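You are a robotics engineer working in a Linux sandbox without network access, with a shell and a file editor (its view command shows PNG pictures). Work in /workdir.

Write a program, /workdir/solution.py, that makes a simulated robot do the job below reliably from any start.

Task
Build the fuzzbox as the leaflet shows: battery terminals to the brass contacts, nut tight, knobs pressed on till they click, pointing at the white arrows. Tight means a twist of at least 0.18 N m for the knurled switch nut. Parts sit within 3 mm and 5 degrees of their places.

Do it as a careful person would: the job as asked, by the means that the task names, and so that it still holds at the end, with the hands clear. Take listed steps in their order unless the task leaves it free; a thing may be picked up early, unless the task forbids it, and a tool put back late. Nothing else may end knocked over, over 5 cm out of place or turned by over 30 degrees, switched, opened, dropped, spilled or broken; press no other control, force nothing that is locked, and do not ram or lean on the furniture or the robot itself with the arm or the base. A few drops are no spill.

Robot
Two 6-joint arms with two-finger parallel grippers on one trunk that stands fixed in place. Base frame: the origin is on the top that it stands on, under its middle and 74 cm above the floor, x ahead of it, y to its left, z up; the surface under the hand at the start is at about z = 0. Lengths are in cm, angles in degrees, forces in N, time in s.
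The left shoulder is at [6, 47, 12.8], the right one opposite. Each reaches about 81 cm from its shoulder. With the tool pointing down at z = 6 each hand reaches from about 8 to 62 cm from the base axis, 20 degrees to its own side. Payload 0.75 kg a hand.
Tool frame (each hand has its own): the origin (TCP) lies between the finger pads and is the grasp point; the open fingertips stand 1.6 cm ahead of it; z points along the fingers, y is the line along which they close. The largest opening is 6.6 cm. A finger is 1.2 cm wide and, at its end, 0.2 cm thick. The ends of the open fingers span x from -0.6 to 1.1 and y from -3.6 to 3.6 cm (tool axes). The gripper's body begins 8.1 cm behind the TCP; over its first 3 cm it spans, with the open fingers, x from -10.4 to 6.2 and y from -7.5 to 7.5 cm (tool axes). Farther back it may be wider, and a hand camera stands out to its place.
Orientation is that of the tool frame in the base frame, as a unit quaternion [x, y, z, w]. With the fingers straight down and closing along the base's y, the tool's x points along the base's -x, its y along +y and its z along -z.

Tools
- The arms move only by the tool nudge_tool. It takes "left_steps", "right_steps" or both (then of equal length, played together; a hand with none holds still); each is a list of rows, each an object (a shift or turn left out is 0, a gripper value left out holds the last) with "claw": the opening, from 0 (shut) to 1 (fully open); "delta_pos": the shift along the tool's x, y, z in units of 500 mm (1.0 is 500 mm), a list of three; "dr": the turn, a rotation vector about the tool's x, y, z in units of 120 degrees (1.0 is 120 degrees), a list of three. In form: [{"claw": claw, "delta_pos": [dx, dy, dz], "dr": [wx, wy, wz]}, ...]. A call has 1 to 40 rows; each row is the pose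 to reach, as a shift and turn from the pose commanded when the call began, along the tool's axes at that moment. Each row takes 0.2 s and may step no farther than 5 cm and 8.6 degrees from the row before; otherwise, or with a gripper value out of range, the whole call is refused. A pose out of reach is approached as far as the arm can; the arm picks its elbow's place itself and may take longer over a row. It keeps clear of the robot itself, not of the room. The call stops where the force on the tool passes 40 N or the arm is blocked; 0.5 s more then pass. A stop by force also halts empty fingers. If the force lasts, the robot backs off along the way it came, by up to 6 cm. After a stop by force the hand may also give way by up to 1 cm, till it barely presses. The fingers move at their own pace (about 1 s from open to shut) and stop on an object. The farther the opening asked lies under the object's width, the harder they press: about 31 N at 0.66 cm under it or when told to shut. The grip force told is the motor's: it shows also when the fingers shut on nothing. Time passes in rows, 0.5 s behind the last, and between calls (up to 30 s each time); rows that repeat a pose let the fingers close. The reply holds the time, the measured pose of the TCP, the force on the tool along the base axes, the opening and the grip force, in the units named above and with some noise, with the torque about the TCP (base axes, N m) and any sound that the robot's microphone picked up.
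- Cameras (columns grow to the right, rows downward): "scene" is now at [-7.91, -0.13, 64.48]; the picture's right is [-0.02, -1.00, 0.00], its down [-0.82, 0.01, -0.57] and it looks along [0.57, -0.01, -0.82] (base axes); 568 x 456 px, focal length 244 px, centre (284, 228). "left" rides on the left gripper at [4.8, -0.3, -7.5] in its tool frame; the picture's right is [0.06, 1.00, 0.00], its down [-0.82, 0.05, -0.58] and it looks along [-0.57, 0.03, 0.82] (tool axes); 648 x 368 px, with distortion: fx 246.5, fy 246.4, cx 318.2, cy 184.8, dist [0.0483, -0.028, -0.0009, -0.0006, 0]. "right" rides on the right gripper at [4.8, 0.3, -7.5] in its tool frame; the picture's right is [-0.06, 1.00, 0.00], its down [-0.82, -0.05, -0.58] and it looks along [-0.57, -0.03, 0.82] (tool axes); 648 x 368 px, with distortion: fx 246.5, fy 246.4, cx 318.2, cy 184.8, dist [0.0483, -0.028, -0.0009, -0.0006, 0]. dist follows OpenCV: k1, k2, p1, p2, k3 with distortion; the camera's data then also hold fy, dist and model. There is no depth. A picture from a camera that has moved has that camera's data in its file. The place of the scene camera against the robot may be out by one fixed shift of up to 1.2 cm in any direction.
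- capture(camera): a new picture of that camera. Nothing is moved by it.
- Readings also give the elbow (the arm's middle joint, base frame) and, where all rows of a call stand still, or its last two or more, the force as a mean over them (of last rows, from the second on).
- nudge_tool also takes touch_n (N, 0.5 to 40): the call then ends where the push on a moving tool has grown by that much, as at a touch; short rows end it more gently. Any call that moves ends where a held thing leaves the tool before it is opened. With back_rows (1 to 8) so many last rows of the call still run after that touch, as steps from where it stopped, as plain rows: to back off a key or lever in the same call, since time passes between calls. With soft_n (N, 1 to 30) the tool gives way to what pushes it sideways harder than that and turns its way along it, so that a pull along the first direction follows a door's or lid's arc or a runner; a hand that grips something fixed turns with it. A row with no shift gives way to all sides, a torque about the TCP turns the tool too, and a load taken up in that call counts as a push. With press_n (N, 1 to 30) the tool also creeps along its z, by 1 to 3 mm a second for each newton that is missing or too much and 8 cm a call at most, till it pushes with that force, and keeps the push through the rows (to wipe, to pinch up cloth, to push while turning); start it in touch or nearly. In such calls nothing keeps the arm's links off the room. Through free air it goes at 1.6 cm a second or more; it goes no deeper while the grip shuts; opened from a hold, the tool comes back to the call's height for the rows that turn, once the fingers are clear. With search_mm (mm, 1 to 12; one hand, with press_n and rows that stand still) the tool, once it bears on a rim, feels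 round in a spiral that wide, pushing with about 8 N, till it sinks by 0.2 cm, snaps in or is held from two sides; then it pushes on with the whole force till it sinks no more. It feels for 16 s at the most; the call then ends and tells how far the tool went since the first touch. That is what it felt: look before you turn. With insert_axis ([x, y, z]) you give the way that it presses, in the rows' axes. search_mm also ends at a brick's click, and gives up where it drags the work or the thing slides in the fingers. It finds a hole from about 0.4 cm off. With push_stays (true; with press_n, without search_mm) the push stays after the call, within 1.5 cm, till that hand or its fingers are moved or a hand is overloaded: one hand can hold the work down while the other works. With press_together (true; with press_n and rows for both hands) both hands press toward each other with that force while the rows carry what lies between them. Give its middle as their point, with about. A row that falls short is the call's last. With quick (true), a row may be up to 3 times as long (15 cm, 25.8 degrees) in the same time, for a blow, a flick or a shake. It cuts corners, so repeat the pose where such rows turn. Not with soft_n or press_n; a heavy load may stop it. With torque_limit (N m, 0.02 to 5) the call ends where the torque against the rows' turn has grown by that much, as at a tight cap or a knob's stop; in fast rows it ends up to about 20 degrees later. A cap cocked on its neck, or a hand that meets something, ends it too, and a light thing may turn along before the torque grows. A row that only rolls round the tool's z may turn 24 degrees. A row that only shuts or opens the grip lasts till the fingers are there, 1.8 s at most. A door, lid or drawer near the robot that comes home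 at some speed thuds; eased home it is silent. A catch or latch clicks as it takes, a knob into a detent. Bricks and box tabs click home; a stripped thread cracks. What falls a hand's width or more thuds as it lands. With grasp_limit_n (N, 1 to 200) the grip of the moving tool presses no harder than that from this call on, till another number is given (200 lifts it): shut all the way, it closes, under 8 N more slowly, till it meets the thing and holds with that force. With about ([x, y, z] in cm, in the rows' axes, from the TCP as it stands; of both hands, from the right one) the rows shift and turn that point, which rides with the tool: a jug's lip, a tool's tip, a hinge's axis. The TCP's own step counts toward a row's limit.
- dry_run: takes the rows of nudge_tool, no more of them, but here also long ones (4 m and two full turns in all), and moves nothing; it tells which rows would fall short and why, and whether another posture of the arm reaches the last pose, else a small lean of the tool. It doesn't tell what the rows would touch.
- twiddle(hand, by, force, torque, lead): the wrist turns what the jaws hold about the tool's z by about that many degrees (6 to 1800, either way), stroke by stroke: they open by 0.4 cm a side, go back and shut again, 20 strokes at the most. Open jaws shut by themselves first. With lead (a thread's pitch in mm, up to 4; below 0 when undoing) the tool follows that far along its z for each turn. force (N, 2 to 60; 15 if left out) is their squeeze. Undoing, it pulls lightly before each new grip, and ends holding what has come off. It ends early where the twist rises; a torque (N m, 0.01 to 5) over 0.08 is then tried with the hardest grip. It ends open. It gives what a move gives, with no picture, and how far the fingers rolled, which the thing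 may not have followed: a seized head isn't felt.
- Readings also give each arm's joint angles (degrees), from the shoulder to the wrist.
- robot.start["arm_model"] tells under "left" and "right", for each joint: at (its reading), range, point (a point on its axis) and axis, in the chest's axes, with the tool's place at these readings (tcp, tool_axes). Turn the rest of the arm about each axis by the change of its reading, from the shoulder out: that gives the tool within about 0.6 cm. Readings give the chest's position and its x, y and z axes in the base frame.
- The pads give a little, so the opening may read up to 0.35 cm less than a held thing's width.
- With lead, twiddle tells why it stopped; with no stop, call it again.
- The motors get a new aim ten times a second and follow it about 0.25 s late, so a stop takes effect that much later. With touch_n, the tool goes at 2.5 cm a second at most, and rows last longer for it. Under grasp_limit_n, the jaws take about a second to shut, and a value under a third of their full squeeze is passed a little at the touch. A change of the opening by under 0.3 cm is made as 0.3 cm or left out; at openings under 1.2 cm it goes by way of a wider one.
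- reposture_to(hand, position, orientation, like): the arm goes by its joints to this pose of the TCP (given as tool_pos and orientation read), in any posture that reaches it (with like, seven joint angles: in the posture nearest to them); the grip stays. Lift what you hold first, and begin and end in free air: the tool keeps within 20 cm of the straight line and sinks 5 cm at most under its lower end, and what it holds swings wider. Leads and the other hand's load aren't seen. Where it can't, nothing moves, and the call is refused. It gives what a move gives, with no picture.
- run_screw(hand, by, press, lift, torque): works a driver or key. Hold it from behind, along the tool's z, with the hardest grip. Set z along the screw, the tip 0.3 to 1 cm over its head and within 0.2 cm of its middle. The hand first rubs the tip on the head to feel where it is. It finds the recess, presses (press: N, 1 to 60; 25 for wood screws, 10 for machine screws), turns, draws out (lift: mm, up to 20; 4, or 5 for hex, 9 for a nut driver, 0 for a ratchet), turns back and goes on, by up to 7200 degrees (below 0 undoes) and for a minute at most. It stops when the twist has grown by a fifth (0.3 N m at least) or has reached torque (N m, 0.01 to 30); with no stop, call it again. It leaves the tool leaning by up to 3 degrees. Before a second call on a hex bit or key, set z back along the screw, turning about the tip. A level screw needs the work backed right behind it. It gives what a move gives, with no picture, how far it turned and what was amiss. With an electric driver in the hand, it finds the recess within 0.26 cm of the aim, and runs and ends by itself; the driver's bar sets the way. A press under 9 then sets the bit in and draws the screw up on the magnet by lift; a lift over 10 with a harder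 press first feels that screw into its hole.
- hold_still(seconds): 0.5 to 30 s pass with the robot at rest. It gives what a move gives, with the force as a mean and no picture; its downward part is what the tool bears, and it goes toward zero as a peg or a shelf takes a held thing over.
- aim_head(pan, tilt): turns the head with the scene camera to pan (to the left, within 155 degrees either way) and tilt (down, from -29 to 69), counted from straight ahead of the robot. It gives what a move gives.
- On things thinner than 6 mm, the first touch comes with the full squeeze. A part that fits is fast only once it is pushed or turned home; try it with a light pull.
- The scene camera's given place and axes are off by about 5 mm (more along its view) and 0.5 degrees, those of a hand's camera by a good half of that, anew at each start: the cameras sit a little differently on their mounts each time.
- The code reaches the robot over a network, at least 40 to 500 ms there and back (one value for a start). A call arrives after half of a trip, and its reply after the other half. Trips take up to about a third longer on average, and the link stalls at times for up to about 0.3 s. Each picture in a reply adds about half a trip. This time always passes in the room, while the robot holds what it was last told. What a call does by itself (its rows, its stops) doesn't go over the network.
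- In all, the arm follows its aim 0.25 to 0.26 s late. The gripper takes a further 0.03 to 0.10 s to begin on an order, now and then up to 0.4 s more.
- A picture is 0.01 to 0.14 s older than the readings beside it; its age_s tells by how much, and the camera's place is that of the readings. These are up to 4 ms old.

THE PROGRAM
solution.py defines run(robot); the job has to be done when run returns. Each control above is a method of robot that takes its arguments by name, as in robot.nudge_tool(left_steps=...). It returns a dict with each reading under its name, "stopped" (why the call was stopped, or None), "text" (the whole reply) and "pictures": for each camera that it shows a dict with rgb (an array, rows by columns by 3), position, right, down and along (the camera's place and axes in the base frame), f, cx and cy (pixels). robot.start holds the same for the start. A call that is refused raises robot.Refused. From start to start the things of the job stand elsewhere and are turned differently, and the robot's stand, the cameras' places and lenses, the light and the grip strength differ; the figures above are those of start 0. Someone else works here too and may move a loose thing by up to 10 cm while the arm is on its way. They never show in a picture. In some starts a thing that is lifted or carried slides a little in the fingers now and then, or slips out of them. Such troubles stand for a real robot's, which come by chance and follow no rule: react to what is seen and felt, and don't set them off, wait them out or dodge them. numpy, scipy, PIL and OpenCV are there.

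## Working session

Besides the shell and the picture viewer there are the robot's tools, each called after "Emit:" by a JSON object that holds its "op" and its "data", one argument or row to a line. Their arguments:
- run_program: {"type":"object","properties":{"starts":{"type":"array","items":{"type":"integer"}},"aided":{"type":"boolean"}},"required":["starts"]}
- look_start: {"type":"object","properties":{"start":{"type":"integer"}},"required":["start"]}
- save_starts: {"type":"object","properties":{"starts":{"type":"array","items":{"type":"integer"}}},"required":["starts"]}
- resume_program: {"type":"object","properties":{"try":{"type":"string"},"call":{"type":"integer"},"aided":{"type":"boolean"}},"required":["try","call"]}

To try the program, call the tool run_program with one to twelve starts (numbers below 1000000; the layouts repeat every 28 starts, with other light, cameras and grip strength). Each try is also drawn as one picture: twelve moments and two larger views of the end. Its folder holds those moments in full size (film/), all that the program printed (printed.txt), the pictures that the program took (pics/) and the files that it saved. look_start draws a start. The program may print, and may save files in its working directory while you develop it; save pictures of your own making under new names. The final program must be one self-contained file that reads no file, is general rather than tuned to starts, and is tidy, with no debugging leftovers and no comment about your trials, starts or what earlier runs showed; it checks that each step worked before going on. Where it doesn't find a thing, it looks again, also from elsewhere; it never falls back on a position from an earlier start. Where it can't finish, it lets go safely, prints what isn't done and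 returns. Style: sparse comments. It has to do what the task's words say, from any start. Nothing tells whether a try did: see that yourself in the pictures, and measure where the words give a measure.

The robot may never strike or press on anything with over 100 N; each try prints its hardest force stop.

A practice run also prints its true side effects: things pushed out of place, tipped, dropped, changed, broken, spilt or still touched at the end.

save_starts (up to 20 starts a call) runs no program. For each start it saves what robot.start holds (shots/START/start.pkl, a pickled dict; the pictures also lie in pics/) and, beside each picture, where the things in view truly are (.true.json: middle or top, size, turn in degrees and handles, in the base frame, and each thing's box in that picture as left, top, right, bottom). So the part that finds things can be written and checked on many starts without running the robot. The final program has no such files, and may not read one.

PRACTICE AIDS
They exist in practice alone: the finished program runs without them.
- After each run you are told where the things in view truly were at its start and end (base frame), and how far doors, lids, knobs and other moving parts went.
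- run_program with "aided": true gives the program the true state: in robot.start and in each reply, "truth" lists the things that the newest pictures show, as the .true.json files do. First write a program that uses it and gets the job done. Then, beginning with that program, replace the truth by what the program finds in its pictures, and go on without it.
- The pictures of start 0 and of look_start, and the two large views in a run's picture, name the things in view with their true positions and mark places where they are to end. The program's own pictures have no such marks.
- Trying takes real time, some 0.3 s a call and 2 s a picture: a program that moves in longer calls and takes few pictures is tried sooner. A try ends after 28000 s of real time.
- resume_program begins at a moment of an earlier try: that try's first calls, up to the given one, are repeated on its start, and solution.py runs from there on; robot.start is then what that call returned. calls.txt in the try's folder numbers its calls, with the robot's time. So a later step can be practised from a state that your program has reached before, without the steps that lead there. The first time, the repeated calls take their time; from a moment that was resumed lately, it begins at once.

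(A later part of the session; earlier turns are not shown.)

Emit:
{"op": "run_program", "data": {
  "starts": [72,73,74,75,76,77,78,79,80,81,82,83]
}}

```text
start 72: the program ran to its end; ended at 883 s after 412 calls; force stops 0; side effects: none; picture: runs/058_start72/film.png
truly, at the start (base frame, cm): yellow pedal battery middle [39.7, 28.5, 2.0], turned -114.0 degrees; fuzz circuit board middle [26.5, -17.0, 3.6], turned -90.0 degrees; orange pedal cover middle [18.7, 14.0, 2.5], turned 88.0 degrees; knurled switch nut middle [42.7, 17.2, 1.7], turned 163.0 degrees; black pedal knob middle [37.5, -2.0, 2.0], turned -65.0 degrees; black pedal knob middle [37.5, -7.8, 2.0], turned -105.0 degrees; black pedal knob middle [39.9, -13.2, 2.0], turned 26.0 degrees; pedal base middle [27.5, 4.0, 4.1], turned -90.0 degrees; pedal parts board middle [34.0, 4.0, 1.1], turned -90.0 degrees; fuzzbox leaflet middle [59.4, 1.2, 13.3], turned -91.0 degrees; teal t-shirt middle [59.2, -34.8, 4.4], its own corners (two of the hem, then the upper outer ends) [[49.8, -35.6, 0.3], [60.2, -32.9, 0.2], [51.1, -47.6, 1.2], [52.3, -28.8, 0.1]], the middle of its top edge [70.2, -38.0, 0.5], 12% lying open
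truly, at the end (base frame, cm): orange pedal cover middle [27.0, 3.9, 3.4], turned -94.0 degrees; knurled switch nut middle [26.6, -1.7, 5.7], turned -166.0 degrees; black pedal knob middle [27.0, 2.7, 6.1], turned -94.0 degrees; black pedal knob middle [27.4, 9.4, 6.1], turned -94.0 degrees; black pedal knob middle [27.2, 6.0, 6.1], turned -94.0 degrees; teal t-shirt middle [59.2, -34.8, 4.4], its own corners (two of the hem, then the upper outer ends) [[49.8, -35.6, 0.3], [60.2, -32.9, 0.2], [51.1, -47.6, 1.2], [52.3, -28.8, 0.1]], the middle of its top edge [70.2, -38.0, 0.5], 12% lying open; pedal base middle [27.0, 3.9, 4.1], turned -94.0 degrees; pedal parts board middle [34.0, 4.0, 1.1], turned -90.0 degrees
DROP knob 0.15 [27.92  9.39  7; injected: the held thing left ; DONE

start 73: the program ran to its end; ended at 766 s after 402 calls; force stops 2, the hardest at 49 N; side effects: none; picture: runs/058_start73/film.png
truly, at the start (base frame, cm): yellow pedal battery middle [30.9, 22.1, 2.0], turned -120.0 degrees; fuzz circuit board middle [21.5, -17.0, 3.6], turned -90.0 degrees; orange pedal cover middle [22.5, 24.5, 2.8], turned -94.0 degrees; knurled switch nut middle [37.9, 13.5, 1.7], turned 105.0 degrees; black pedal knob middle [36.3, -3.1, 2.0], turned -72.0 degrees; black pedal knob middle [36.7, -10.5, 2.0], turned -87.0 degrees; black pedal knob middle [33.5, -16.4, 2.0], turned 104.0 degrees; pedal parts board middle [29.0, 4.0, 1.1], turned -90.0 degrees; fuzzbox leaflet middle [54.9, 3.8, 13.3], turned -91.0 degrees; pedal base middle [22.5, 4.0, 4.1], turned -90.0 degrees; teal t-shirt middle [54.2, -34.8, 4.4], its own corners (two of the hem, then the upper outer ends) [[44.8, -35.5, 0.3], [55.2, -32.9, 0.2], [46.1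, -47.6, 1.2], [47.3, -28.8, 0.1]], the middle of its top edge [65.2, -38.0, 0.5], 12% lying open
truly, at the end (base frame, cm): fuzz circuit board middle [22.6, 5.6, 5.0], turned -90.0 degrees; orange pedal cover middle [22.6, 3.8, 3.4], turned -90.0 degrees; knurled switch nut middle [38.3, 14.5, 1.7], turned 131.0 degrees; black pedal knob middle [36.3, -3.2, 2.0], turned -72.0 degrees; black pedal knob middle [36.7, -10.6, 2.0], turned -87.0 degrees; black pedal knob middle [33.5, -16.5, 2.0], turned 104.0 degrees; teal t-shirt middle [54.2, -34.8, 4.4], its own corners (two of the hem, then the upper outer ends) [[44.8, -35.5, 0.3], [55.2, -32.9, 0.2], [46.1, -47.6, 1.2], [47.3, -28.8, 0.1]], the middle of its top edge [65.2, -38.0, 0.5], 12% lying open; pedal parts board middle [29.1, 3.9, 1.1], turned -90.0 degrees; pedal base middle [22.6, 3.7, 4.1], turned -90.0 degrees; fuzzbox leaflet middle [54.9, 3.8, 13.3], turned -91.0 degrees
the battery sits badly in the ; stopped in row 2 (left hand): ; the nut sits badly in the hand; the nut sits badly in the hand; the nut sits badly in the hand; the nut sits badly in the hand; the nut sits badly in the hand; the nut sits badly in the hand; the nut sits badly in the hand; the nut sits badly in the hand; GAVEUP the

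start 74: the program ran to its end; ended at 664 s after 395 calls; force stops 0; side effects: none; picture: runs/058_start74/film.png
truly, at the start (base frame, cm): yellow pedal battery middle [37.1, 23.0, 2.0], turned 139.0 degrees; fuzz circuit board middle [21.5, -17.0, 3.6], turned -90.0 degrees; orange pedal cover middle [25.2, 25.7, 2.8], turned -95.0 degrees; knurled switch nut middle [33.9, 11.8, 1.7], turned -110.0 degrees; black pedal knob middle [36.0, -3.7, 2.0], turned 53.0 degrees; black pedal knob middle [32.5, -7.8, 2.0], turned -105.0 degrees; black pedal knob middle [38.0, -13.9, 2.0], turned 134.0 degrees; pedal base middle [22.5, 4.0, 4.1], turned -90.0 degrees; pedal parts board middle [29.0, 4.0, 1.1], turned -90.0 degrees; fuzzbox leaflet middle [54.7, 5.0, 13.3], turned -92.0 degrees; teal t-shirt middle [54.2, -34.7, 4.4], its own corners (two of the hem, then the upper outer ends) [[44.8, -35.5, 0.3], [55.2, -32.9, 0.2], [46.1, -47.6, 1.2], [47.3, -28.8, 0.1]], the middle of its top edge [65.2, -37.9, 0.5], 12% lying open
truly, at the end (base frame, cm): fuzz circuit board middle [22.2, 5.7, 5.0], turned -94.0 degrees; orange pedal cover middle [22.0, 3.9, 3.4], turned -94.0 degrees; knurled switch nut middle [21.7, -1.7, 5.7], turned 170.0 degrees; black pedal knob middle [22.4, 9.4, 6.1], turned -94.0 degrees; black pedal knob middle [22.2, 6.0, 6.1], turned -94.0 degrees; black pedal knob middle [22.0, 2.6, 6.1], turned -93.0 degrees; teal t-shirt middle [54.2, -34.7, 4.4], its own corners (two of the hem, then the upper outer ends) [[44.8, -35.5, 0.3], [55.2, -32.9, 0.2], [46.1, -47.6, 1.2], [47.3, -28.8, 0.1]], the middle of its top edge [65.2, -37.9, 0.5], 12% lying open; pedal parts board middle [29.0, 4.0, 1.1], turned -90.0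 degrees; pedal base middle [22.0, 3.9, 4.1], turned -94.0 degrees; fuzzbox leaflet middle [54.7, 5.0, 13.3], turned -92.0 degrees; rubber stamp middle [42.0, 77.0, 17.2], turned -90.0 degrees
DROP battery 0.05 [22.5   6.28; injected: the held thing left ; TURN bat l w4.8 41>33 t89>15 g; DONE

start 75: the program ran to its end; ended at 789 s after 407 calls; force stops 0; side effects: none; picture: runs/058_start75/film.png
truly, at the start (base frame, cm): yellow pedal battery middle [38.0, 16.0, 2.0], turned -108.0 degrees; fuzz circuit board middle [26.5, -17.0, 3.6], turned -90.0 degrees; orange pedal cover middle [31.5, 29.7, 2.8], turned 176.0 degrees; knurled switch nut middle [43.2, 13.6, 1.7], turned -5.0 degrees; black pedal knob middle [36.8, -3.2, 2.0], turned 125.0 degrees; black pedal knob middle [37.5, -7.8, 2.0], turned -105.0 degrees; black pedal knob middle [34.6, -16.4, 2.0], turned -16.0 degrees; pedal base middle [27.5, 4.0, 4.1], turned -90.0 degrees; pedal parts board middle [34.0, 4.0, 1.1], turned -90.0 degrees; fuzzbox leaflet middle [59.2, 7.5, 13.3], turned -90.0 degrees; teal t-shirt middle [59.2, -34.8, 4.4], its own corners (two of the hem, then the upper outer ends) [[49.8, -35.6, 0.3], [60.2, -32.9, 0.2], [51.1, -47.6, 1.2], [52.3, -28.8, 0.1]], the middle of its top edge [70.2, -38.0, 0.5], 12% lying open
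truly, at the end (base frame, cm): orange pedal cover middle [27.0, 3.7, 3.4], turned -94.0 degrees; knurled switch nut middle [26.6, -1.8, 5.7], turned 26.0 degrees; black pedal knob middle [26.8, 2.5, 6.1], turned -94.0 degrees; black pedal knob middle [27.3, 9.3, 6.1], turned -94.0 degrees; black pedal knob middle [27.1, 5.9, 6.1], turned -95.0 degrees; teal t-shirt middle [59.2, -34.8, 4.4], its own corners (two of the hem, then the upper outer ends) [[49.8, -35.6, 0.3], [60.2, -32.9, 0.2], [51.1, -47.6, 1.2], [52.3, -28.8, 0.1]], the middle of its top edge [70.2, -38.0, 0.5], 12% lying open; pedal base middle [27.0, 3.7, 4.1], turned -94.0 degrees; pedal parts board middle [34.0, 4.0, 1.1], turned -90.0 degrees; fuzzbox leaflet middle [59.2, 7.5, 13.3], turned -90.0 degrees
DROP knob 0.3 [29.82  6.16  7.; injected: the held thing left ; DONE

start 76: the program ran to its end; ended at 554 s after 373 calls; force stops 0; side effects: none; picture: runs/058_start76/film.png
truly, at the start (base frame, cm): yellow pedal battery middle [42.9, 24.5, 2.0], turned 22.0 degrees; fuzz circuit board middle [26.5, -17.0, 3.6], turned -90.0 degrees; orange pedal cover middle [29.7, 26.3, 2.8], turned -75.0 degrees; knurled switch nut middle [41.5, 15.4, 1.7], turned 118.0 degrees; black pedal knob middle [41.2, -3.2, 2.0], turned -26.0 degrees; black pedal knob middle [35.2, -7.4, 2.0], turned -7.0 degrees; black pedal knob middle [43.5, -15.4, 2.0], turned 123.0 degrees; pedal base middle [27.5, 4.0, 4.1], turned -90.0 degrees; pedal parts board middle [34.0, 4.0, 1.1], turned -90.0 degrees; fuzzbox leaflet middle [59.5, 1.6, 13.3], turned -89.0 degrees; teal t-shirt middle [59.2, -34.8, 4.4], its own corners (two of the hem, then the upper outer ends) [[49.8, -35.6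, 0.3], [60.2, -32.9, 0.2], [51.1, -47.6, 1.2], [52.3, -28.8, 0.1]], the middle of its top edge [70.2, -38.0, 0.5], 12% lying open
truly, at the end (base frame, cm): fuzz circuit board middle [26.8, 5.7, 5.0], turned -89.0 degrees; orange pedal cover middle [26.9, 3.7, 3.4], turned -89.0 degrees; knurled switch nut middle [27.0, -1.9, 5.7], turned 86.0 degrees; black pedal knob middle [26.8, 9.4, 6.1], turned -90.0 degrees; black pedal knob middle [26.8, 6.0, 6.1], turned -89.0 degrees; black pedal knob middle [26.9, 2.6, 6.1], turned -89.0 degrees; teal t-shirt middle [59.2, -34.8, 4.4], its own corners (two of the hem, then the upper outer ends) [[49.8, -35.6, 0.3], [60.2, -32.9, 0.2], [51.1, -47.6, 1.2], [52.3, -28.8, 0.1]], the middle of its top edge [70.2, -38.0, 0.5], 12% lying open; pedal base middle [26.9, 3.7, 4.1], turned -89.0 degrees; pedal parts board middle [34.0, 4.0, 1.1], turned -90.0 degrees
DROP circuit board 0.1 [26.19 ; injected: the held thing left ; the cover sits badly in the ha; DONE

start 77: the program ran to its end; ended at 639 s after 412 calls; force stops 0; side effects: none; picture: runs/058_start77/film.png
truly, at the start (base frame, cm): yellow pedal battery middle [42.9, 23.0, 2.0], turned 87.0 degrees; fuzz circuit board middle [26.5, -17.0, 3.6], turned -90.0 degrees; orange pedal cover middle [27.5, 24.5, 2.8], turned -94.0 degrees; knurled switch nut middle [40.4, 16.7, 1.7], turned 100.0 degrees; black pedal knob middle [37.5, -2.0, 2.0], turned -65.0 degrees; black pedal knob middle [35.9, -10.1, 2.0], turned 140.0 degrees; black pedal knob middle [38.1, -17.5, 2.0], turned 59.0 degrees; pedal base middle [27.5, 4.0, 4.1], turned -90.0 degrees; pedal parts board middle [34.0, 4.0, 1.1], turned -90.0 degrees; fuzzbox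 leaflet middle [60.7, 3.4, 13.3], turned -90.0 degrees
truly, at the end (base frame, cm): fuzz circuit board middle [27.1, 5.8, 5.0], turned -95.0 degrees; orange pedal cover middle [26.9, 3.9, 3.4], turned -95.0 degrees; knurled switch nut middle [26.4, -1.7, 5.7], turned -171.0 degrees; black pedal knob middle [27.4, 9.5, 6.1], turned -93.0 degrees; black pedal knob middle [27.1, 6.1, 6.1], turned -95.0 degrees; black pedal knob middle [26.8, 2.7, 6.1], turned -94.0 degrees; teal t-shirt middle [59.2, -34.8, 4.4], its own corners (two of the hem, then the upper outer ends) [[49.8, -35.6, 0.3], [60.2, -32.9, 0.2], [51.1, -47.6, 1.2], [52.3, -28.8, 0.1]], the middle of its top edge [70.2, -38.0, 0.5], 12% lying open; pedal base middle [26.9, 3.9, 4.1], turned -95.0 degrees; pedal parts board middle [34.0, 4.0, 1.1], turned -90.0 degrees
DROP nut 0.3 [30.11  2.67  8.3; injected: the held thing left ; TURN nut l w2.8 44>32 t179>104; DONE

start 78: the program ran to its end; ended at 602 s after 381 calls; force stops 0; side effects: none; picture: runs/058_start78/film.png
truly, at the start (base frame, cm): yellow pedal battery middle [39.7, 29.5, 2.0], turned 72.0 degrees; fuzz circuit board middle [26.5, -17.0, 3.6], turned -90.0 degrees; orange pedal cover middle [29.1, 31.4, 2.8], turned 99.0 degrees; knurled switch nut middle [36.8, 20.0, 1.7], turned 88.0 degrees; black pedal knob middle [37.5, -2.0, 2.0], turned -65.0 degrees; black pedal knob middle [42.8, -7.8, 2.0], turned -158.0 degrees; black pedal knob middle [41.5, -12.5, 2.0], turned -64.0 degrees; pedal base middle [27.5, 4.0, 4.1], turned -90.0 degrees; pedal parts board middle [34.0, 4.0, 1.1], turned -90.0 degrees; fuzzbox leaflet middle [59.5, -0.4, 13.3], turned -89.0 degrees; teal t-shirt middle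 [59.2, -34.8, 4.4], its own corners (two of the hem, then the upper outer ends) [[49.8, -35.6, 0.3], [60.2, -32.9, 0.2], [51.1, -47.6, 1.2], [52.3, -28.8, 0.1]], the middle of its top edge [70.2, -38.0, 0.5], 12% lying open
truly, at the end (base frame, cm): fuzz circuit board middle [27.2, 5.8, 5.0], turned -93.0 degrees; orange pedal cover middle [27.1, 3.8, 3.4], turned -93.0 degrees; knurled switch nut middle [26.8, -1.7, 5.7], turned 4.0 degrees; black pedal knob middle [27.4, 9.5, 6.1], turned -94.0 degrees; black pedal knob middle [27.2, 6.1, 6.1], turned -92.0 degrees; black pedal knob middle [27.0, 2.7, 6.1], turned -94.0 degrees; teal t-shirt middle [59.2, -34.8, 4.4], its own corners (two of the hem, then the upper outer ends) [[49.8, -35.6, 0.3], [60.2, -32.9, 0.2], [51.1, -47.6, 1.2], [52.3, -28.8, 0.1]], the middle of its top edge [70.2, -38.0, 0.5], 12% lying open; pedal base middle [27.1, 3.8, 4.1], turned -93.0 degrees; pedal parts board middle [34.0, 4.0, 1.1], turned -90.0 degrees
the battery sits badly in the ; DROP cover 0.12 [27.48  3.88  ; injected: the held thing left ; DONE

start 79: the program ran to its end; ended at 1265 s after 616 calls; force stops 0; side effects: none; picture: runs/058_start79/film.png
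truly, at the start (base frame, cm): yellow pedal battery middle [43.4, 16.4, 2.0], turned 99.0 degrees; fuzz circuit board middle [26.5, -17.0, 3.6], turned -90.0 degrees; orange pedal cover middle [33.8, 31.9, 2.8], turned -121.0 degrees; knurled switch nut middle [38.5, 10.0, 1.7], turned -90.0 degrees; black pedal knob middle [37.5, -2.0, 2.0], turned -65.0 degrees; black pedal knob middle [36.5, -7.0, 2.0], turned 68.0 degrees; black pedal knob middle [39.8, -17.6, 2.0], turned -12.0 degrees; pedal base middle [27.5, 4.0, 4.1], turned -90.0 degrees; pedal parts board middle [34.0, 4.0, 1.1], turned -90.0 degrees; fuzzbox leaflet middle [59.6, 7.6, 13.3], turned -92.0 degrees
truly, at the end (base frame, cm): fuzz circuit board middle [26.9, 5.6, 5.0], turned -95.0 degrees; orange pedal cover middle [26.8, 3.7, 3.4], turned -95.0 degrees; knurled switch nut middle [26.3, -1.9, 5.7], turned -121.0 degrees; black pedal knob middle [27.2, 9.2, 6.1], turned -95.0 degrees; black pedal knob middle [26.9, 5.9, 6.1], turned -95.0 degrees; black pedal knob middle [26.6, 2.5, 6.1], turned -94.0 degrees; teal t-shirt middle [59.2, -34.8, 4.4], its own corners (two of the hem, then the upper outer ends) [[49.8, -35.6, 0.3], [60.2, -32.9, 0.2], [51.1, -47.6, 1.2], [52.3, -28.8, 0.1]], the middle of its top edge [70.2, -38.0, 0.5], 12% lying open; pedal base middle [26.8, 3.7, 4.1], turned -95.0 degrees; pedal parts board middle [34.0, 4.0, 1.1], turned -90.0 degrees; fuzzbox leaflet middle [59.6, 7.6, 13.3], turned -92.0 degrees
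stopped in row 3 (left hand): ; DROP knob 0.07 [27.02 10.05  7; injected: the held thing left ; TURN kno l w2 37>40 t179>104 g; the knob is not where it was; TURN kno l w2 38>40 t178>104 g; the knob is not where it was; TURN kno l w2 44>32 t179>104 g; the knob is not where it was; TURN kno l w2 2>2 t178>178 goa; TURN kno l w2 35

start 80: the program ran to its end; ended at 818 s after 447 calls; force stops 0; side effects: none; picture: runs/058_start80/film.png
truly, at the start (base frame, cm): yellow pedal battery middle [37.6, 20.9, 2.0], turned -28.0 degrees; fuzz circuit board middle [21.5, -17.0, 3.6], turned -90.0 degrees; orange pedal cover middle [28.0, 30.1, 2.8], turned -165.0 degrees; knurled switch nut middle [36.3, 12.9, 1.7], turned 47.0 degrees; black pedal knob middle [38.1, -5.5, 2.0], turned -157.0 degrees; black pedal knob middle [32.4, -15.7, 2.0], turned -129.0 degrees; black pedal knob middle [34.2, -19.7, 2.0], turned -81.0 degrees; pedal parts board middle [29.0, 4.0, 1.1], turned -90.0 degrees; pedal base middle [22.5, 4.0, 4.1], turned -90.0 degrees; fuzzbox leaflet middle [55.2, 3.8, 13.3], turned -90.0 degrees; teal t-shirt middle [54.2, -34.8, 4.4], its own corners (two of the hem, then the upper outer ends) [[44.8, -35.5, 0.3], [55.2, -32.9, 0.2], [46.1, -47.6, 1.2], [47.3, -28.8, 0.1]], the middle of its top edge [65.2, -38.0, 0.5], 12% lying open
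truly, at the end (base frame, cm): orange pedal cover middle [22.1, 3.8, 3.4], turned -94.0 degrees; knurled switch nut middle [21.7, -1.8, 5.7], turned 10.0 degrees; black pedal knob middle [22.5, 9.3, 6.1], turned -94.0 degrees; black pedal knob middle [22.3, 5.9, 6.1], turned -94.0 degrees; black pedal knob middle [22.0, 2.5, 6.1], turned -95.0 degrees; teal t-shirt middle [54.2, -34.8, 4.4], its own corners (two of the hem, then the upper outer ends) [[44.8, -35.5, 0.3], [55.2, -32.9, 0.2], [46.1, -47.6, 1.2], [47.3, -28.8, 0.1]], the middle of its top edge [65.2, -38.0, 0.5], 12% lying open; pedal parts board middle [29.0, 4.0, 1.1], turned -90.0 degrees; pedal base middle [22.1, 3.8, 4.1], turned -94.0 degrees; fuzzbox leaflet middle [55.2, 3.8, 13.3], turned -90.0 degrees; rubber stamp middle [42.0, 77.0, 17.2], turned -90.0 degrees
DROP battery 0.15 [24.55  9.08; injected: the held thing left ; TURN bat l w4.8 12>48 t164>104; stopped in row 7 (left hand): ; TURN bat l w4.8 44>32 t179>104; TURN bat l w4.8 41>33 t89>15 g; DONE

start 81: the program ran to its end; ended at 550 s after 366 calls; force stops 0; side effects: none; picture: runs/058_start81/film.png
truly, at the start (base frame, cm): yellow pedal battery middle [36.6, 14.5, 2.0], turned 11.0 degrees; fuzz circuit board middle [26.5, -17.0, 3.6], turned -90.0 degrees; orange pedal cover middle [34.9, 26.7, 2.8], turned 2.0 degrees; knurled switch nut middle [38.5, 10.0, 1.7], turned -90.0 degrees; black pedal knob middle [35.7, -4.5, 2.0], turned 164.0 degrees; black pedal knob middle [41.0, -7.3, 2.0], turned 56.0 degrees; black pedal knob middle [42.6, -12.2, 2.0], turned 56.0 degrees; pedal base middle [27.5, 4.0, 4.1], turned -90.0 degrees; pedal parts board middle [34.0, 4.0, 1.1], turned -90.0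 degrees; fuzzbox leaflet middle [60.7, 1.6, 13.3], turned -90.0 degrees; teal t-shirt middle [59.2, -34.7, 4.4], its own corners (two of the hem, then the upper outer ends) [[49.8, -35.5, 0.3], [60.2, -32.9, 0.2], [51.1, -47.6, 1.2], [52.3, -28.8, 0.1]], the middle of its top edge [70.2, -37.9, 0.5], 12% lying open
truly, at the end (base frame, cm): fuzz circuit board middle [27.2, 5.6, 5.0], turned -92.0 degrees; orange pedal cover middle [27.1, 3.8, 3.4], turned -92.0 degrees; knurled switch nut middle [27.0, -1.8, 5.7], turned -101.0 degrees; black pedal knob middle [27.4, 9.3, 6.1], turned -92.0 degrees; black pedal knob middle [27.2, 5.9, 6.1], turned -93.0 degrees; black pedal knob middle [27.1, 2.5, 6.1], turned -93.0 degrees; teal t-shirt middle [59.2, -34.7, 4.4], its own corners (two of the hem, then the upper outer ends) [[49.8, -35.5, 0.3], [60.2, -32.9, 0.2], [51.1, -47.6, 1.2], [52.3, -28.8, 0.1]], the middle of its top edge [70.2, -37.9, 0.5], 12% lying open; pedal base middle [27.1, 3.8, 4.1], turned -92.0 degrees; pedal parts board middle [34.0, 4.0, 1.1], turned -90.0 degrees
DROP circuit board 0.35 [24.09; injected: the held thing left ; DONE

start 82: the program ran to its end; ended at 624 s after 362 calls; force stops 0; side effects: none; picture: runs/058_start82/film.png
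truly, at the start (base frame, cm): yellow pedal battery middle [36.2, 16.2, 2.0], turned 13.0 degrees; fuzz circuit board middle [21.5, -17.0, 3.6], turned -90.0 degrees; orange pedal cover middle [33.6, 29.7, 2.8], turned 0.0 degrees; knurled switch nut middle [33.5, 10.0, 1.7], turned -90.0 degrees; black pedal knob middle [37.5, -5.5, 2.0], turned -38.0 degrees; black pedal knob middle [32.5, -7.8, 2.0], turned -105.0 degrees; black pedal knob middle [36.4, -17.5, 2.0], turned -162.0 degrees; pedal base middle [22.5, 4.0, 4.1], turned -90.0 degrees; pedal parts board middle [29.0, 4.0, 1.1], turned -90.0 degrees; fuzzbox leaflet middle [53.5, 4.0, 13.3], turned -90.0 degrees; teal t-shirt middle [54.2, -34.8, 4.4], its own corners (two of the hem, then the upper outer ends) [[44.8, -35.5, 0.3], [55.2, -32.9, 0.2], [46.1, -47.6, 1.2], [47.3, -28.8, 0.1]], the middle of its top edge [65.2, -38.0, 0.5], 12% lying open
truly, at the end (base frame, cm): fuzz circuit board middle [21.9, 5.7, 5.0], turned -96.0 degrees; orange pedal cover middle [21.7, 3.7, 3.4], turned -96.0 degrees; knurled switch nut middle [21.2, -1.8, 5.7], turned 154.0 degrees; black pedal knob middle [22.3, 9.4, 6.1], turned -95.0 degrees; black pedal knob middle [22.0, 6.0, 6.1], turned -96.0 degrees; black pedal knob middle [21.6, 2.6, 6.1], turned -96.0 degrees; teal t-shirt middle [54.2, -34.8, 4.4], its own corners (two of the hem, then the upper outer ends) [[44.8, -35.5, 0.3], [55.2, -32.9, 0.2], [46.1, -47.6, 1.2], [47.3, -28.8, 0.1]], the middle of its top edge [65.2, -38.0, 0.5], 12% lying open; pedal parts board middle [29.0, 4.0, 1.1], turned -90.0 degrees; pedal base middle [21.8, 3.8, 4.1], turned -96.0 degrees; fuzzbox leaflet middle [53.5, 4.0, 13.3], turned -90.0 degrees; rubber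 stamp middle [42.0, 77.0, 17.2], turned -90.0 degrees
DROP nut 0.07 [22.17 -1.7   8.; injected: the held thing left ; DONE

start 83: the program ran to its end; ended at 1664 s after 734 calls; force stops 0; side effects: none; picture: runs/058_start83/film.png
truly, at the start (base frame, cm): yellow pedal battery middle [38.3, 23.6, 2.0], turned -116.0 degrees; fuzz circuit board middle [26.5, -17.0, 3.6], turned -90.0 degrees; orange pedal cover middle [34.4, 31.4, 2.8], turned 176.0 degrees; knurled switch nut middle [38.5, 10.0, 1.7], turned -90.0 degrees; black pedal knob middle [40.3, -3.6, 2.0], turned 100.0 degrees; black pedal knob middle [42.1, -9.7, 2.0], turned -63.0 degrees; black pedal knob middle [40.1, -17.5, 2.0], turned -91.0 degrees; pedal base middle [27.5, 4.0, 4.1], turned -90.0 degrees; pedal parts board middle [34.0, 4.0, 1.1], turned -90.0 degrees; fuzzbox leaflet middle [58.5, 4.0, 13.3], turned -90.0 degrees; teal t-shirt middle [59.2, -34.8, 4.4], its own corners (two of the hem, then the upper outer ends) [[49.8, -35.6, 0.3], [60.2, -32.9, 0.2], [51.1, -47.6, 1.2], [52.3, -28.8, 0.1]], the middle of its top edge [70.2, -38.0, 0.5], 12% lying open
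truly, at the end (base frame, cm): orange pedal cover middle [26.2, 3.7, 3.4], turned -99.0 degrees; knurled switch nut middle [25.4, -1.8, 5.7], turned -154.0 degrees; black pedal knob middle [26.1, 2.4, 6.1], turned -100.0 degrees; black pedal knob middle [27.0, 9.2, 6.1], turned -100.0 degrees; black pedal knob middle [26.6, 5.8, 6.1], turned -98.0 degrees; teal t-shirt middle [59.2, -34.8, 4.4], its own corners (two of the hem, then the upper outer ends) [[49.8, -35.6, 0.3], [60.2, -32.9, 0.2], [51.1, -47.6, 1.2], [52.3, -28.8, 0.1]], the middle of its top edge [70.2, -38.0, 0.5], 12% lying open; pedal base middle [26.3, 3.7, 4.1], turned -99.0 degrees; pedal parts board middle [34.0, 4.0, 1.1], turned -90.0 degrees
DROP knob 0.22 [29.98  6.54  7; injected: the held thing left ; the knob is not in sight; the knob is not in sight; TURN kno r w2 41>32 t177>104 g; the knob is not where it was; DONE
```

```bash
cd /workdir; f=runs/058_start73/dev.txt; n=$(grep -n "CHECKPOINT cov" $f | cut -d: -f1); sed -n "$n,$((n+62))p" $f | cut -c1-200; grep -n "passed its limit" $f | cut -c1-250
```

```text
CHECKPOINT cov call 156 base [22.85  3.51  1.2 ] -90.5
[157] t=291.0 L  [38.85 13.15  9.38] y-23 err [-0.06  0.08  0.05] [-0.1  0.1  0.1] f [ 1.6 -1.1  2. ] w 6.59   
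  [158] left nut ok  n=82 sh=0.99 su=0.5 [-0.01  0.01 -0.03  0.16  0.08  0.03]
[159] t=295.2 L  [38.35 13.36  5.29] y-94 err [ 0.11 -0.06  0.04] [-0.1 -0.1  0.2] f [-4.8  5.  -1. ] w 4.09   
  [160] left nut ok  n=77 sh=0.88 su=4.4 [ 0.31  0.2   0.07  0.03 -0.05  9.64]
[161] t=297.1 Ls [38.31 13.18  4.1 ] y-84 err [ 0.11 -0.12  0.04] [-0.2 -0.1 -0.4] f [ 1.6 -1.8  2.7] w 4.09   
[162] t=298.3 Ls [38.31 13.18  3.  ] y-84 err [-0.04 -0.09  0.48] [ 0.1  0.1 -0.1] f [ 0.   0.3 15.5] w 4.09   
[163] t=299.5 Ls [38.31 13.18  3.  ] y-84 err [-0.02 -0.09  0.48] [-0.1 -0.  -0.1] f [-1.   1.1 16.8] w 4.14   
[164] t=300.7 Ls [38.31 13.18  3.  ] y-84 err [-0.01 -0.09  0.48] [-0.2 -0.1 -0.1] f [-1.6  1.3 18.3] w 4.16   
  [165] left nut ok  n=84 sh=0.95 su=3.8 [ 0.08  0.16 -0.28 -0.02  0.18 -4.51]
[166] L grip 0.0 -> 2.65 f [-0.8  1.5  0. ]  
[167] t=304.4 L  [38.12 13.03  5.7 ] y-84 err [ 0.01  0.04 -0.25] [0.3 0.  0.2] f [-1.   1.7 -3.8] w 2.65   
  [168] left nut ok  n=72 sh=0.96 su=5.6 [-0.27  0.17 -0.16  1.12 -0.45  2.28]
  [168] left nut ok  n=72 sh=0.96 su=0.6 [-0.01  0.03 -0.03  0.38 -0.43  0.21]
trouble: the nut sits badly in the hand
[170] t=307.9 Ls [37.91 13.07  4.47] y-86 err [-0.29  0.27 -0.52] [ 0.4  0.4 -0. ] f [ 1.  -2.   1.8] w 2.65   
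[171] t=309.1 Lt [37.91 13.07  3.87] y-86 err [-0.01  0.01 -0.23] [-0.1 -0.2 -0.3] f [-4.9  4.6  0.3] w 2.65   
[172] L grip 4.1 -> 4.14 f [ 1.6 -1.7  0.3]  
[173] t=312.1 L  [37.88 13.05  9.65] y-87 err [ 0.01  0.05 -0.13] [ 0.2 -0.2 -0.2] f [ 0.4  2.4 -3.6] w 4.14   
[174] t=314.9 L  [27. 35. 20.] y-30 err [-0.09 -0.    0.03] [-0.   0.1 -0.1] f [ 3.7 -2.8  1.8] w 4.14   
[176] R RESYNC [23.7  -1.67 15.44]
[176] t=319.7 R  [23.56 -1.59 14.76] y30 err [ 0.14 -0.08  0.68] [ 0.6 -0.5  0.5] f [-1.3 -1.9 -1.3] w 5.69   
[177] R grip 6.6 -> 6.59 f [1.6 4.8 1.8]  
  [178] right cover ok  n=211 sh=0.99 su=1.9 [-0.03 -0.09  0.18  0.06  0.11  0.23]
  [178] right nut BAD n=11 sh=0.22 su=3.1 [ 0.91 -0.01  0.04  1.29  3.68  0.08]
[179] t=324.9 R  [23.53 -2.6  14.77] y-30 err [ 0.05  0.07 -0.03] [0.2 0.3 0.2] f [3.  7.3 1.2] w 6.59   
  [180] right cover ok  n=157 sh=0.89 su=0.9 [-0.07 -0.03  0.01 -0.02  0.02 -0.11]
  [180] right nut BAD n=17 sh=0.27 su=3.8 [ 0.59 -0.41 -0.61  4.11 13.24  0.21]
[181] t=328.7 R  [ 27. -35.  20.] y30 err [ 0.01 -0.09 -0.1 ] [-0.1 -0.1 -0.1] f [3.1 2.7 0.8] w 6.59   
[183] t=333.3 L  [39.59 15.3   9.88] y-100 err [ 0.11 -0.31 -0.1 ] [-0.1 -0.2  0.5] f [-5.3  3.3 -0.1] w 4.14   
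[184] L grip 6.6 -> 6.59 f [-0.5  1.1  0.1]  
[187] t=343.1 L  [39.59 10.9   9.88] y100 err [ 0.08  0.05 -0.27] [ 0.4  0.1 -0.1] f [-3.7  4.9 -0.2] w 6.59   
[189] t=347.8 L  [36.97 13.1   9.88] y0 err [-0.02  0.16  0.  ] [-0.3 -0.2 -0.1] f [ 4.4 -6.9  0.1] w 6.59   
EXAMINE nut False [45.01 18.3   9.75] yaw 83 up [-0.06  0.74 -0.67]
[191] t=355.9 L  [38.85 13.25  9.38] y-23 err [-0.01  0.03 -0.13] [ 0.   0.3 -0. ] f [-4.8  4.9 -0.5] w 6.59   
  [192] left nut ok  n=80 sh=0.94 su=0.7 [-0.   -0.02 -0.09  0.08  0.03  0.02]
[193] t=360.7 L  [38.26 13.44  5.28] y-109 err [ 0.04  0.05 -0.13] [0.1 0.2 0. ] f [-4.6  5.4 -0.5] w 4.09   
  [194] left nut ok  n=78 sh=0.89 su=5.2 [-0.4   0.26  0.12 -0.04  0.06  8.5 ]
[195] t=362.6 Ls [38.15 13.22  4.1 ] y-101 err [ 0.01 -0.04 -0.05] [-0.   0.1  0. ] f [ 0.9 -1.5  1.9] w 4.09   
[196] t=363.8 Ls [38.15 13.22  3.  ] y-101 err [-0.02 -0.05  0.54] [-0.2 -0.2  0.2] f [-2.3  2.  17.4] w 3.99   
[197] t=365.0 Ls [38.15 13.22  3.  ] y-101 err [-0.01 -0.05  0.53] [-0.2 -0.2  0.2] f [-3.4  1.8 18.5] w 3.99   
[198] t=366.2 Ls [38.15 13.22  3.  ] y-101 err [-0.01 -0.05  0.53] [-0.2 -0.2  0.2] f [-2.9  2.2 19.1] w 3.99   
  [199] left nut ok  n=86 sh=0.96 su=3.3 [-0.14  0.03 -0.24 -0.26 -0.13 -4.44]
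[200] L grip 0.0 -> 2.5 f [ 0.9 -1.2  4.7]  
[201] t=369.9 L  [38.19 13.13  5.72] y-101 err [-0.03  0.13 -0.43] [ 0.2  0.2 -0.5] f [-1.1  1.4 -3.1] w 2.5   
  [202] left nut ok  n=74 sh=0.99 su=5.5 [-0.18 -0.29 -0.17 -0.24  1.13  2.19]
  [202] left nut ok  n=74 sh=0.99 su=0.6 [-0.04 -0.02 -0.04  0.11  0.56  0.4 ]
trouble: the nut sits badly in the hand
[204] t=373.4 Ls [37.82 13.33  4.5 ] y-103 err [-0.2   0.03 -0.46] [ 0.3  0.3 -0.1] f [ 1.3 -0.7  1.3] w 2.5   
[205] t=374.6 Lt [37.82 13.33  3.9 ] y-103 err [-0.09 -0.06 -0.21] [ 0.1  0.2 -0.2] f [-0.6 -1.6 12.2] w 2.5   
[206] L grip 4.1 -> 4.09 f [-0.3 -0.3 -0.5]  
[207] t=377.6 L  [37.68 13.19  9.72] y-103 err [-0.02  0.08 -0.2 ] [ 0.1  0.1 -0.2] f [-1.   0.4 -2.9] w 4.09   
[208] t=380.6 L  [27. 35. 20.] y-30 err [-0.01  0.03  0.01] [-0.3 -0.   0.1] f [ 4.5 -2.7  1.4] w 4.09   
[209] t=384.4 R  [23.47 -1.58 14.8 ] y30 err [-0.23  0.11  0.18] [ 0.3 -0.1  0.2] f [-1.9 -7.3 -3.2] w 6.59   
  [210] right cover ok  n=135 sh=0.96 su=0.8 [-0.02  0.03  0.06  0.07  0.05  0.19]
  [210] right nut BAD n=13 sh=0.24 su=3.2 [ 0.9  -0.05 -0.27  1.52  4.88 -0.  ]
[211] t=388.1 R  [23.49 -2.57 14.8 ] y-30 err [ 0.03 -0.04 -0.06] [0.2 0.1 0.1] f [2.6 8.2 0.7] w 6.59   
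  [212] right cover ok  n=154 sh=0.89 su=0.8 [-0.05 -0.02  0.03  0.   -0.01 -0.14]
  [212] right nut BAD n=19 sh=0.32 su=3.9 [ 0.63 -0.39 -0.77  4.3  13.34  0.39]
[213] t=391.8 R  [ 27. -35.  20.] y30 err [-0.08 -0.09  0.  ] [-0.2 -0.1 -0.1] f [3.1 2.4 1. ] w 6.59   
[215] t=396.4 L  [39.59 15.5   9.88] y-100 err [ 0.25 -0.38 -0.31] [-0.1  0.  -0. ] f [-3.8  3.   1.2] w 4.09   
[216] L grip 6.6 -> 6.59 f [-2.1  1.7 -1.3]  
[219] t=406.3 L  [39.59 11.1   9.88] y100 err [ 0.01 -0.   -0.2 ] [ 0.6  0.2 -0.2] f [-7.5  8.8 -2.3] w 6.59   
99:[92] t=175.7 Lt [22.9   5.51  4.95] y-90 err [ 0.29 -0.08  1.01] [-0.9 -1.  -0.2] f [ 0.4  1.1 -1.1] w 0.0  stopped in row 7 (left hand): the force on the tool passed its limit at 40 N (the readings are from after the stop); the commanded pose is 
150:[127] t=237.3 Ls [22.63 23.67  5.3 ] y-95 err [ 0.11 -0.36  1.62] [-1.4 -0.5 -0.3] f [0.1 1.5 7.8] w 6.59  stopped in row 2 (left hand): the force on the tool passed its limit at 49 N (the readings are from after the stop); the commanded pose is 
151:trouble: stopped in row 2 (left hand): the force on the tool passed its limit at 49 N (the readings are from after the stop); the commanded pose is now the measured one
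```

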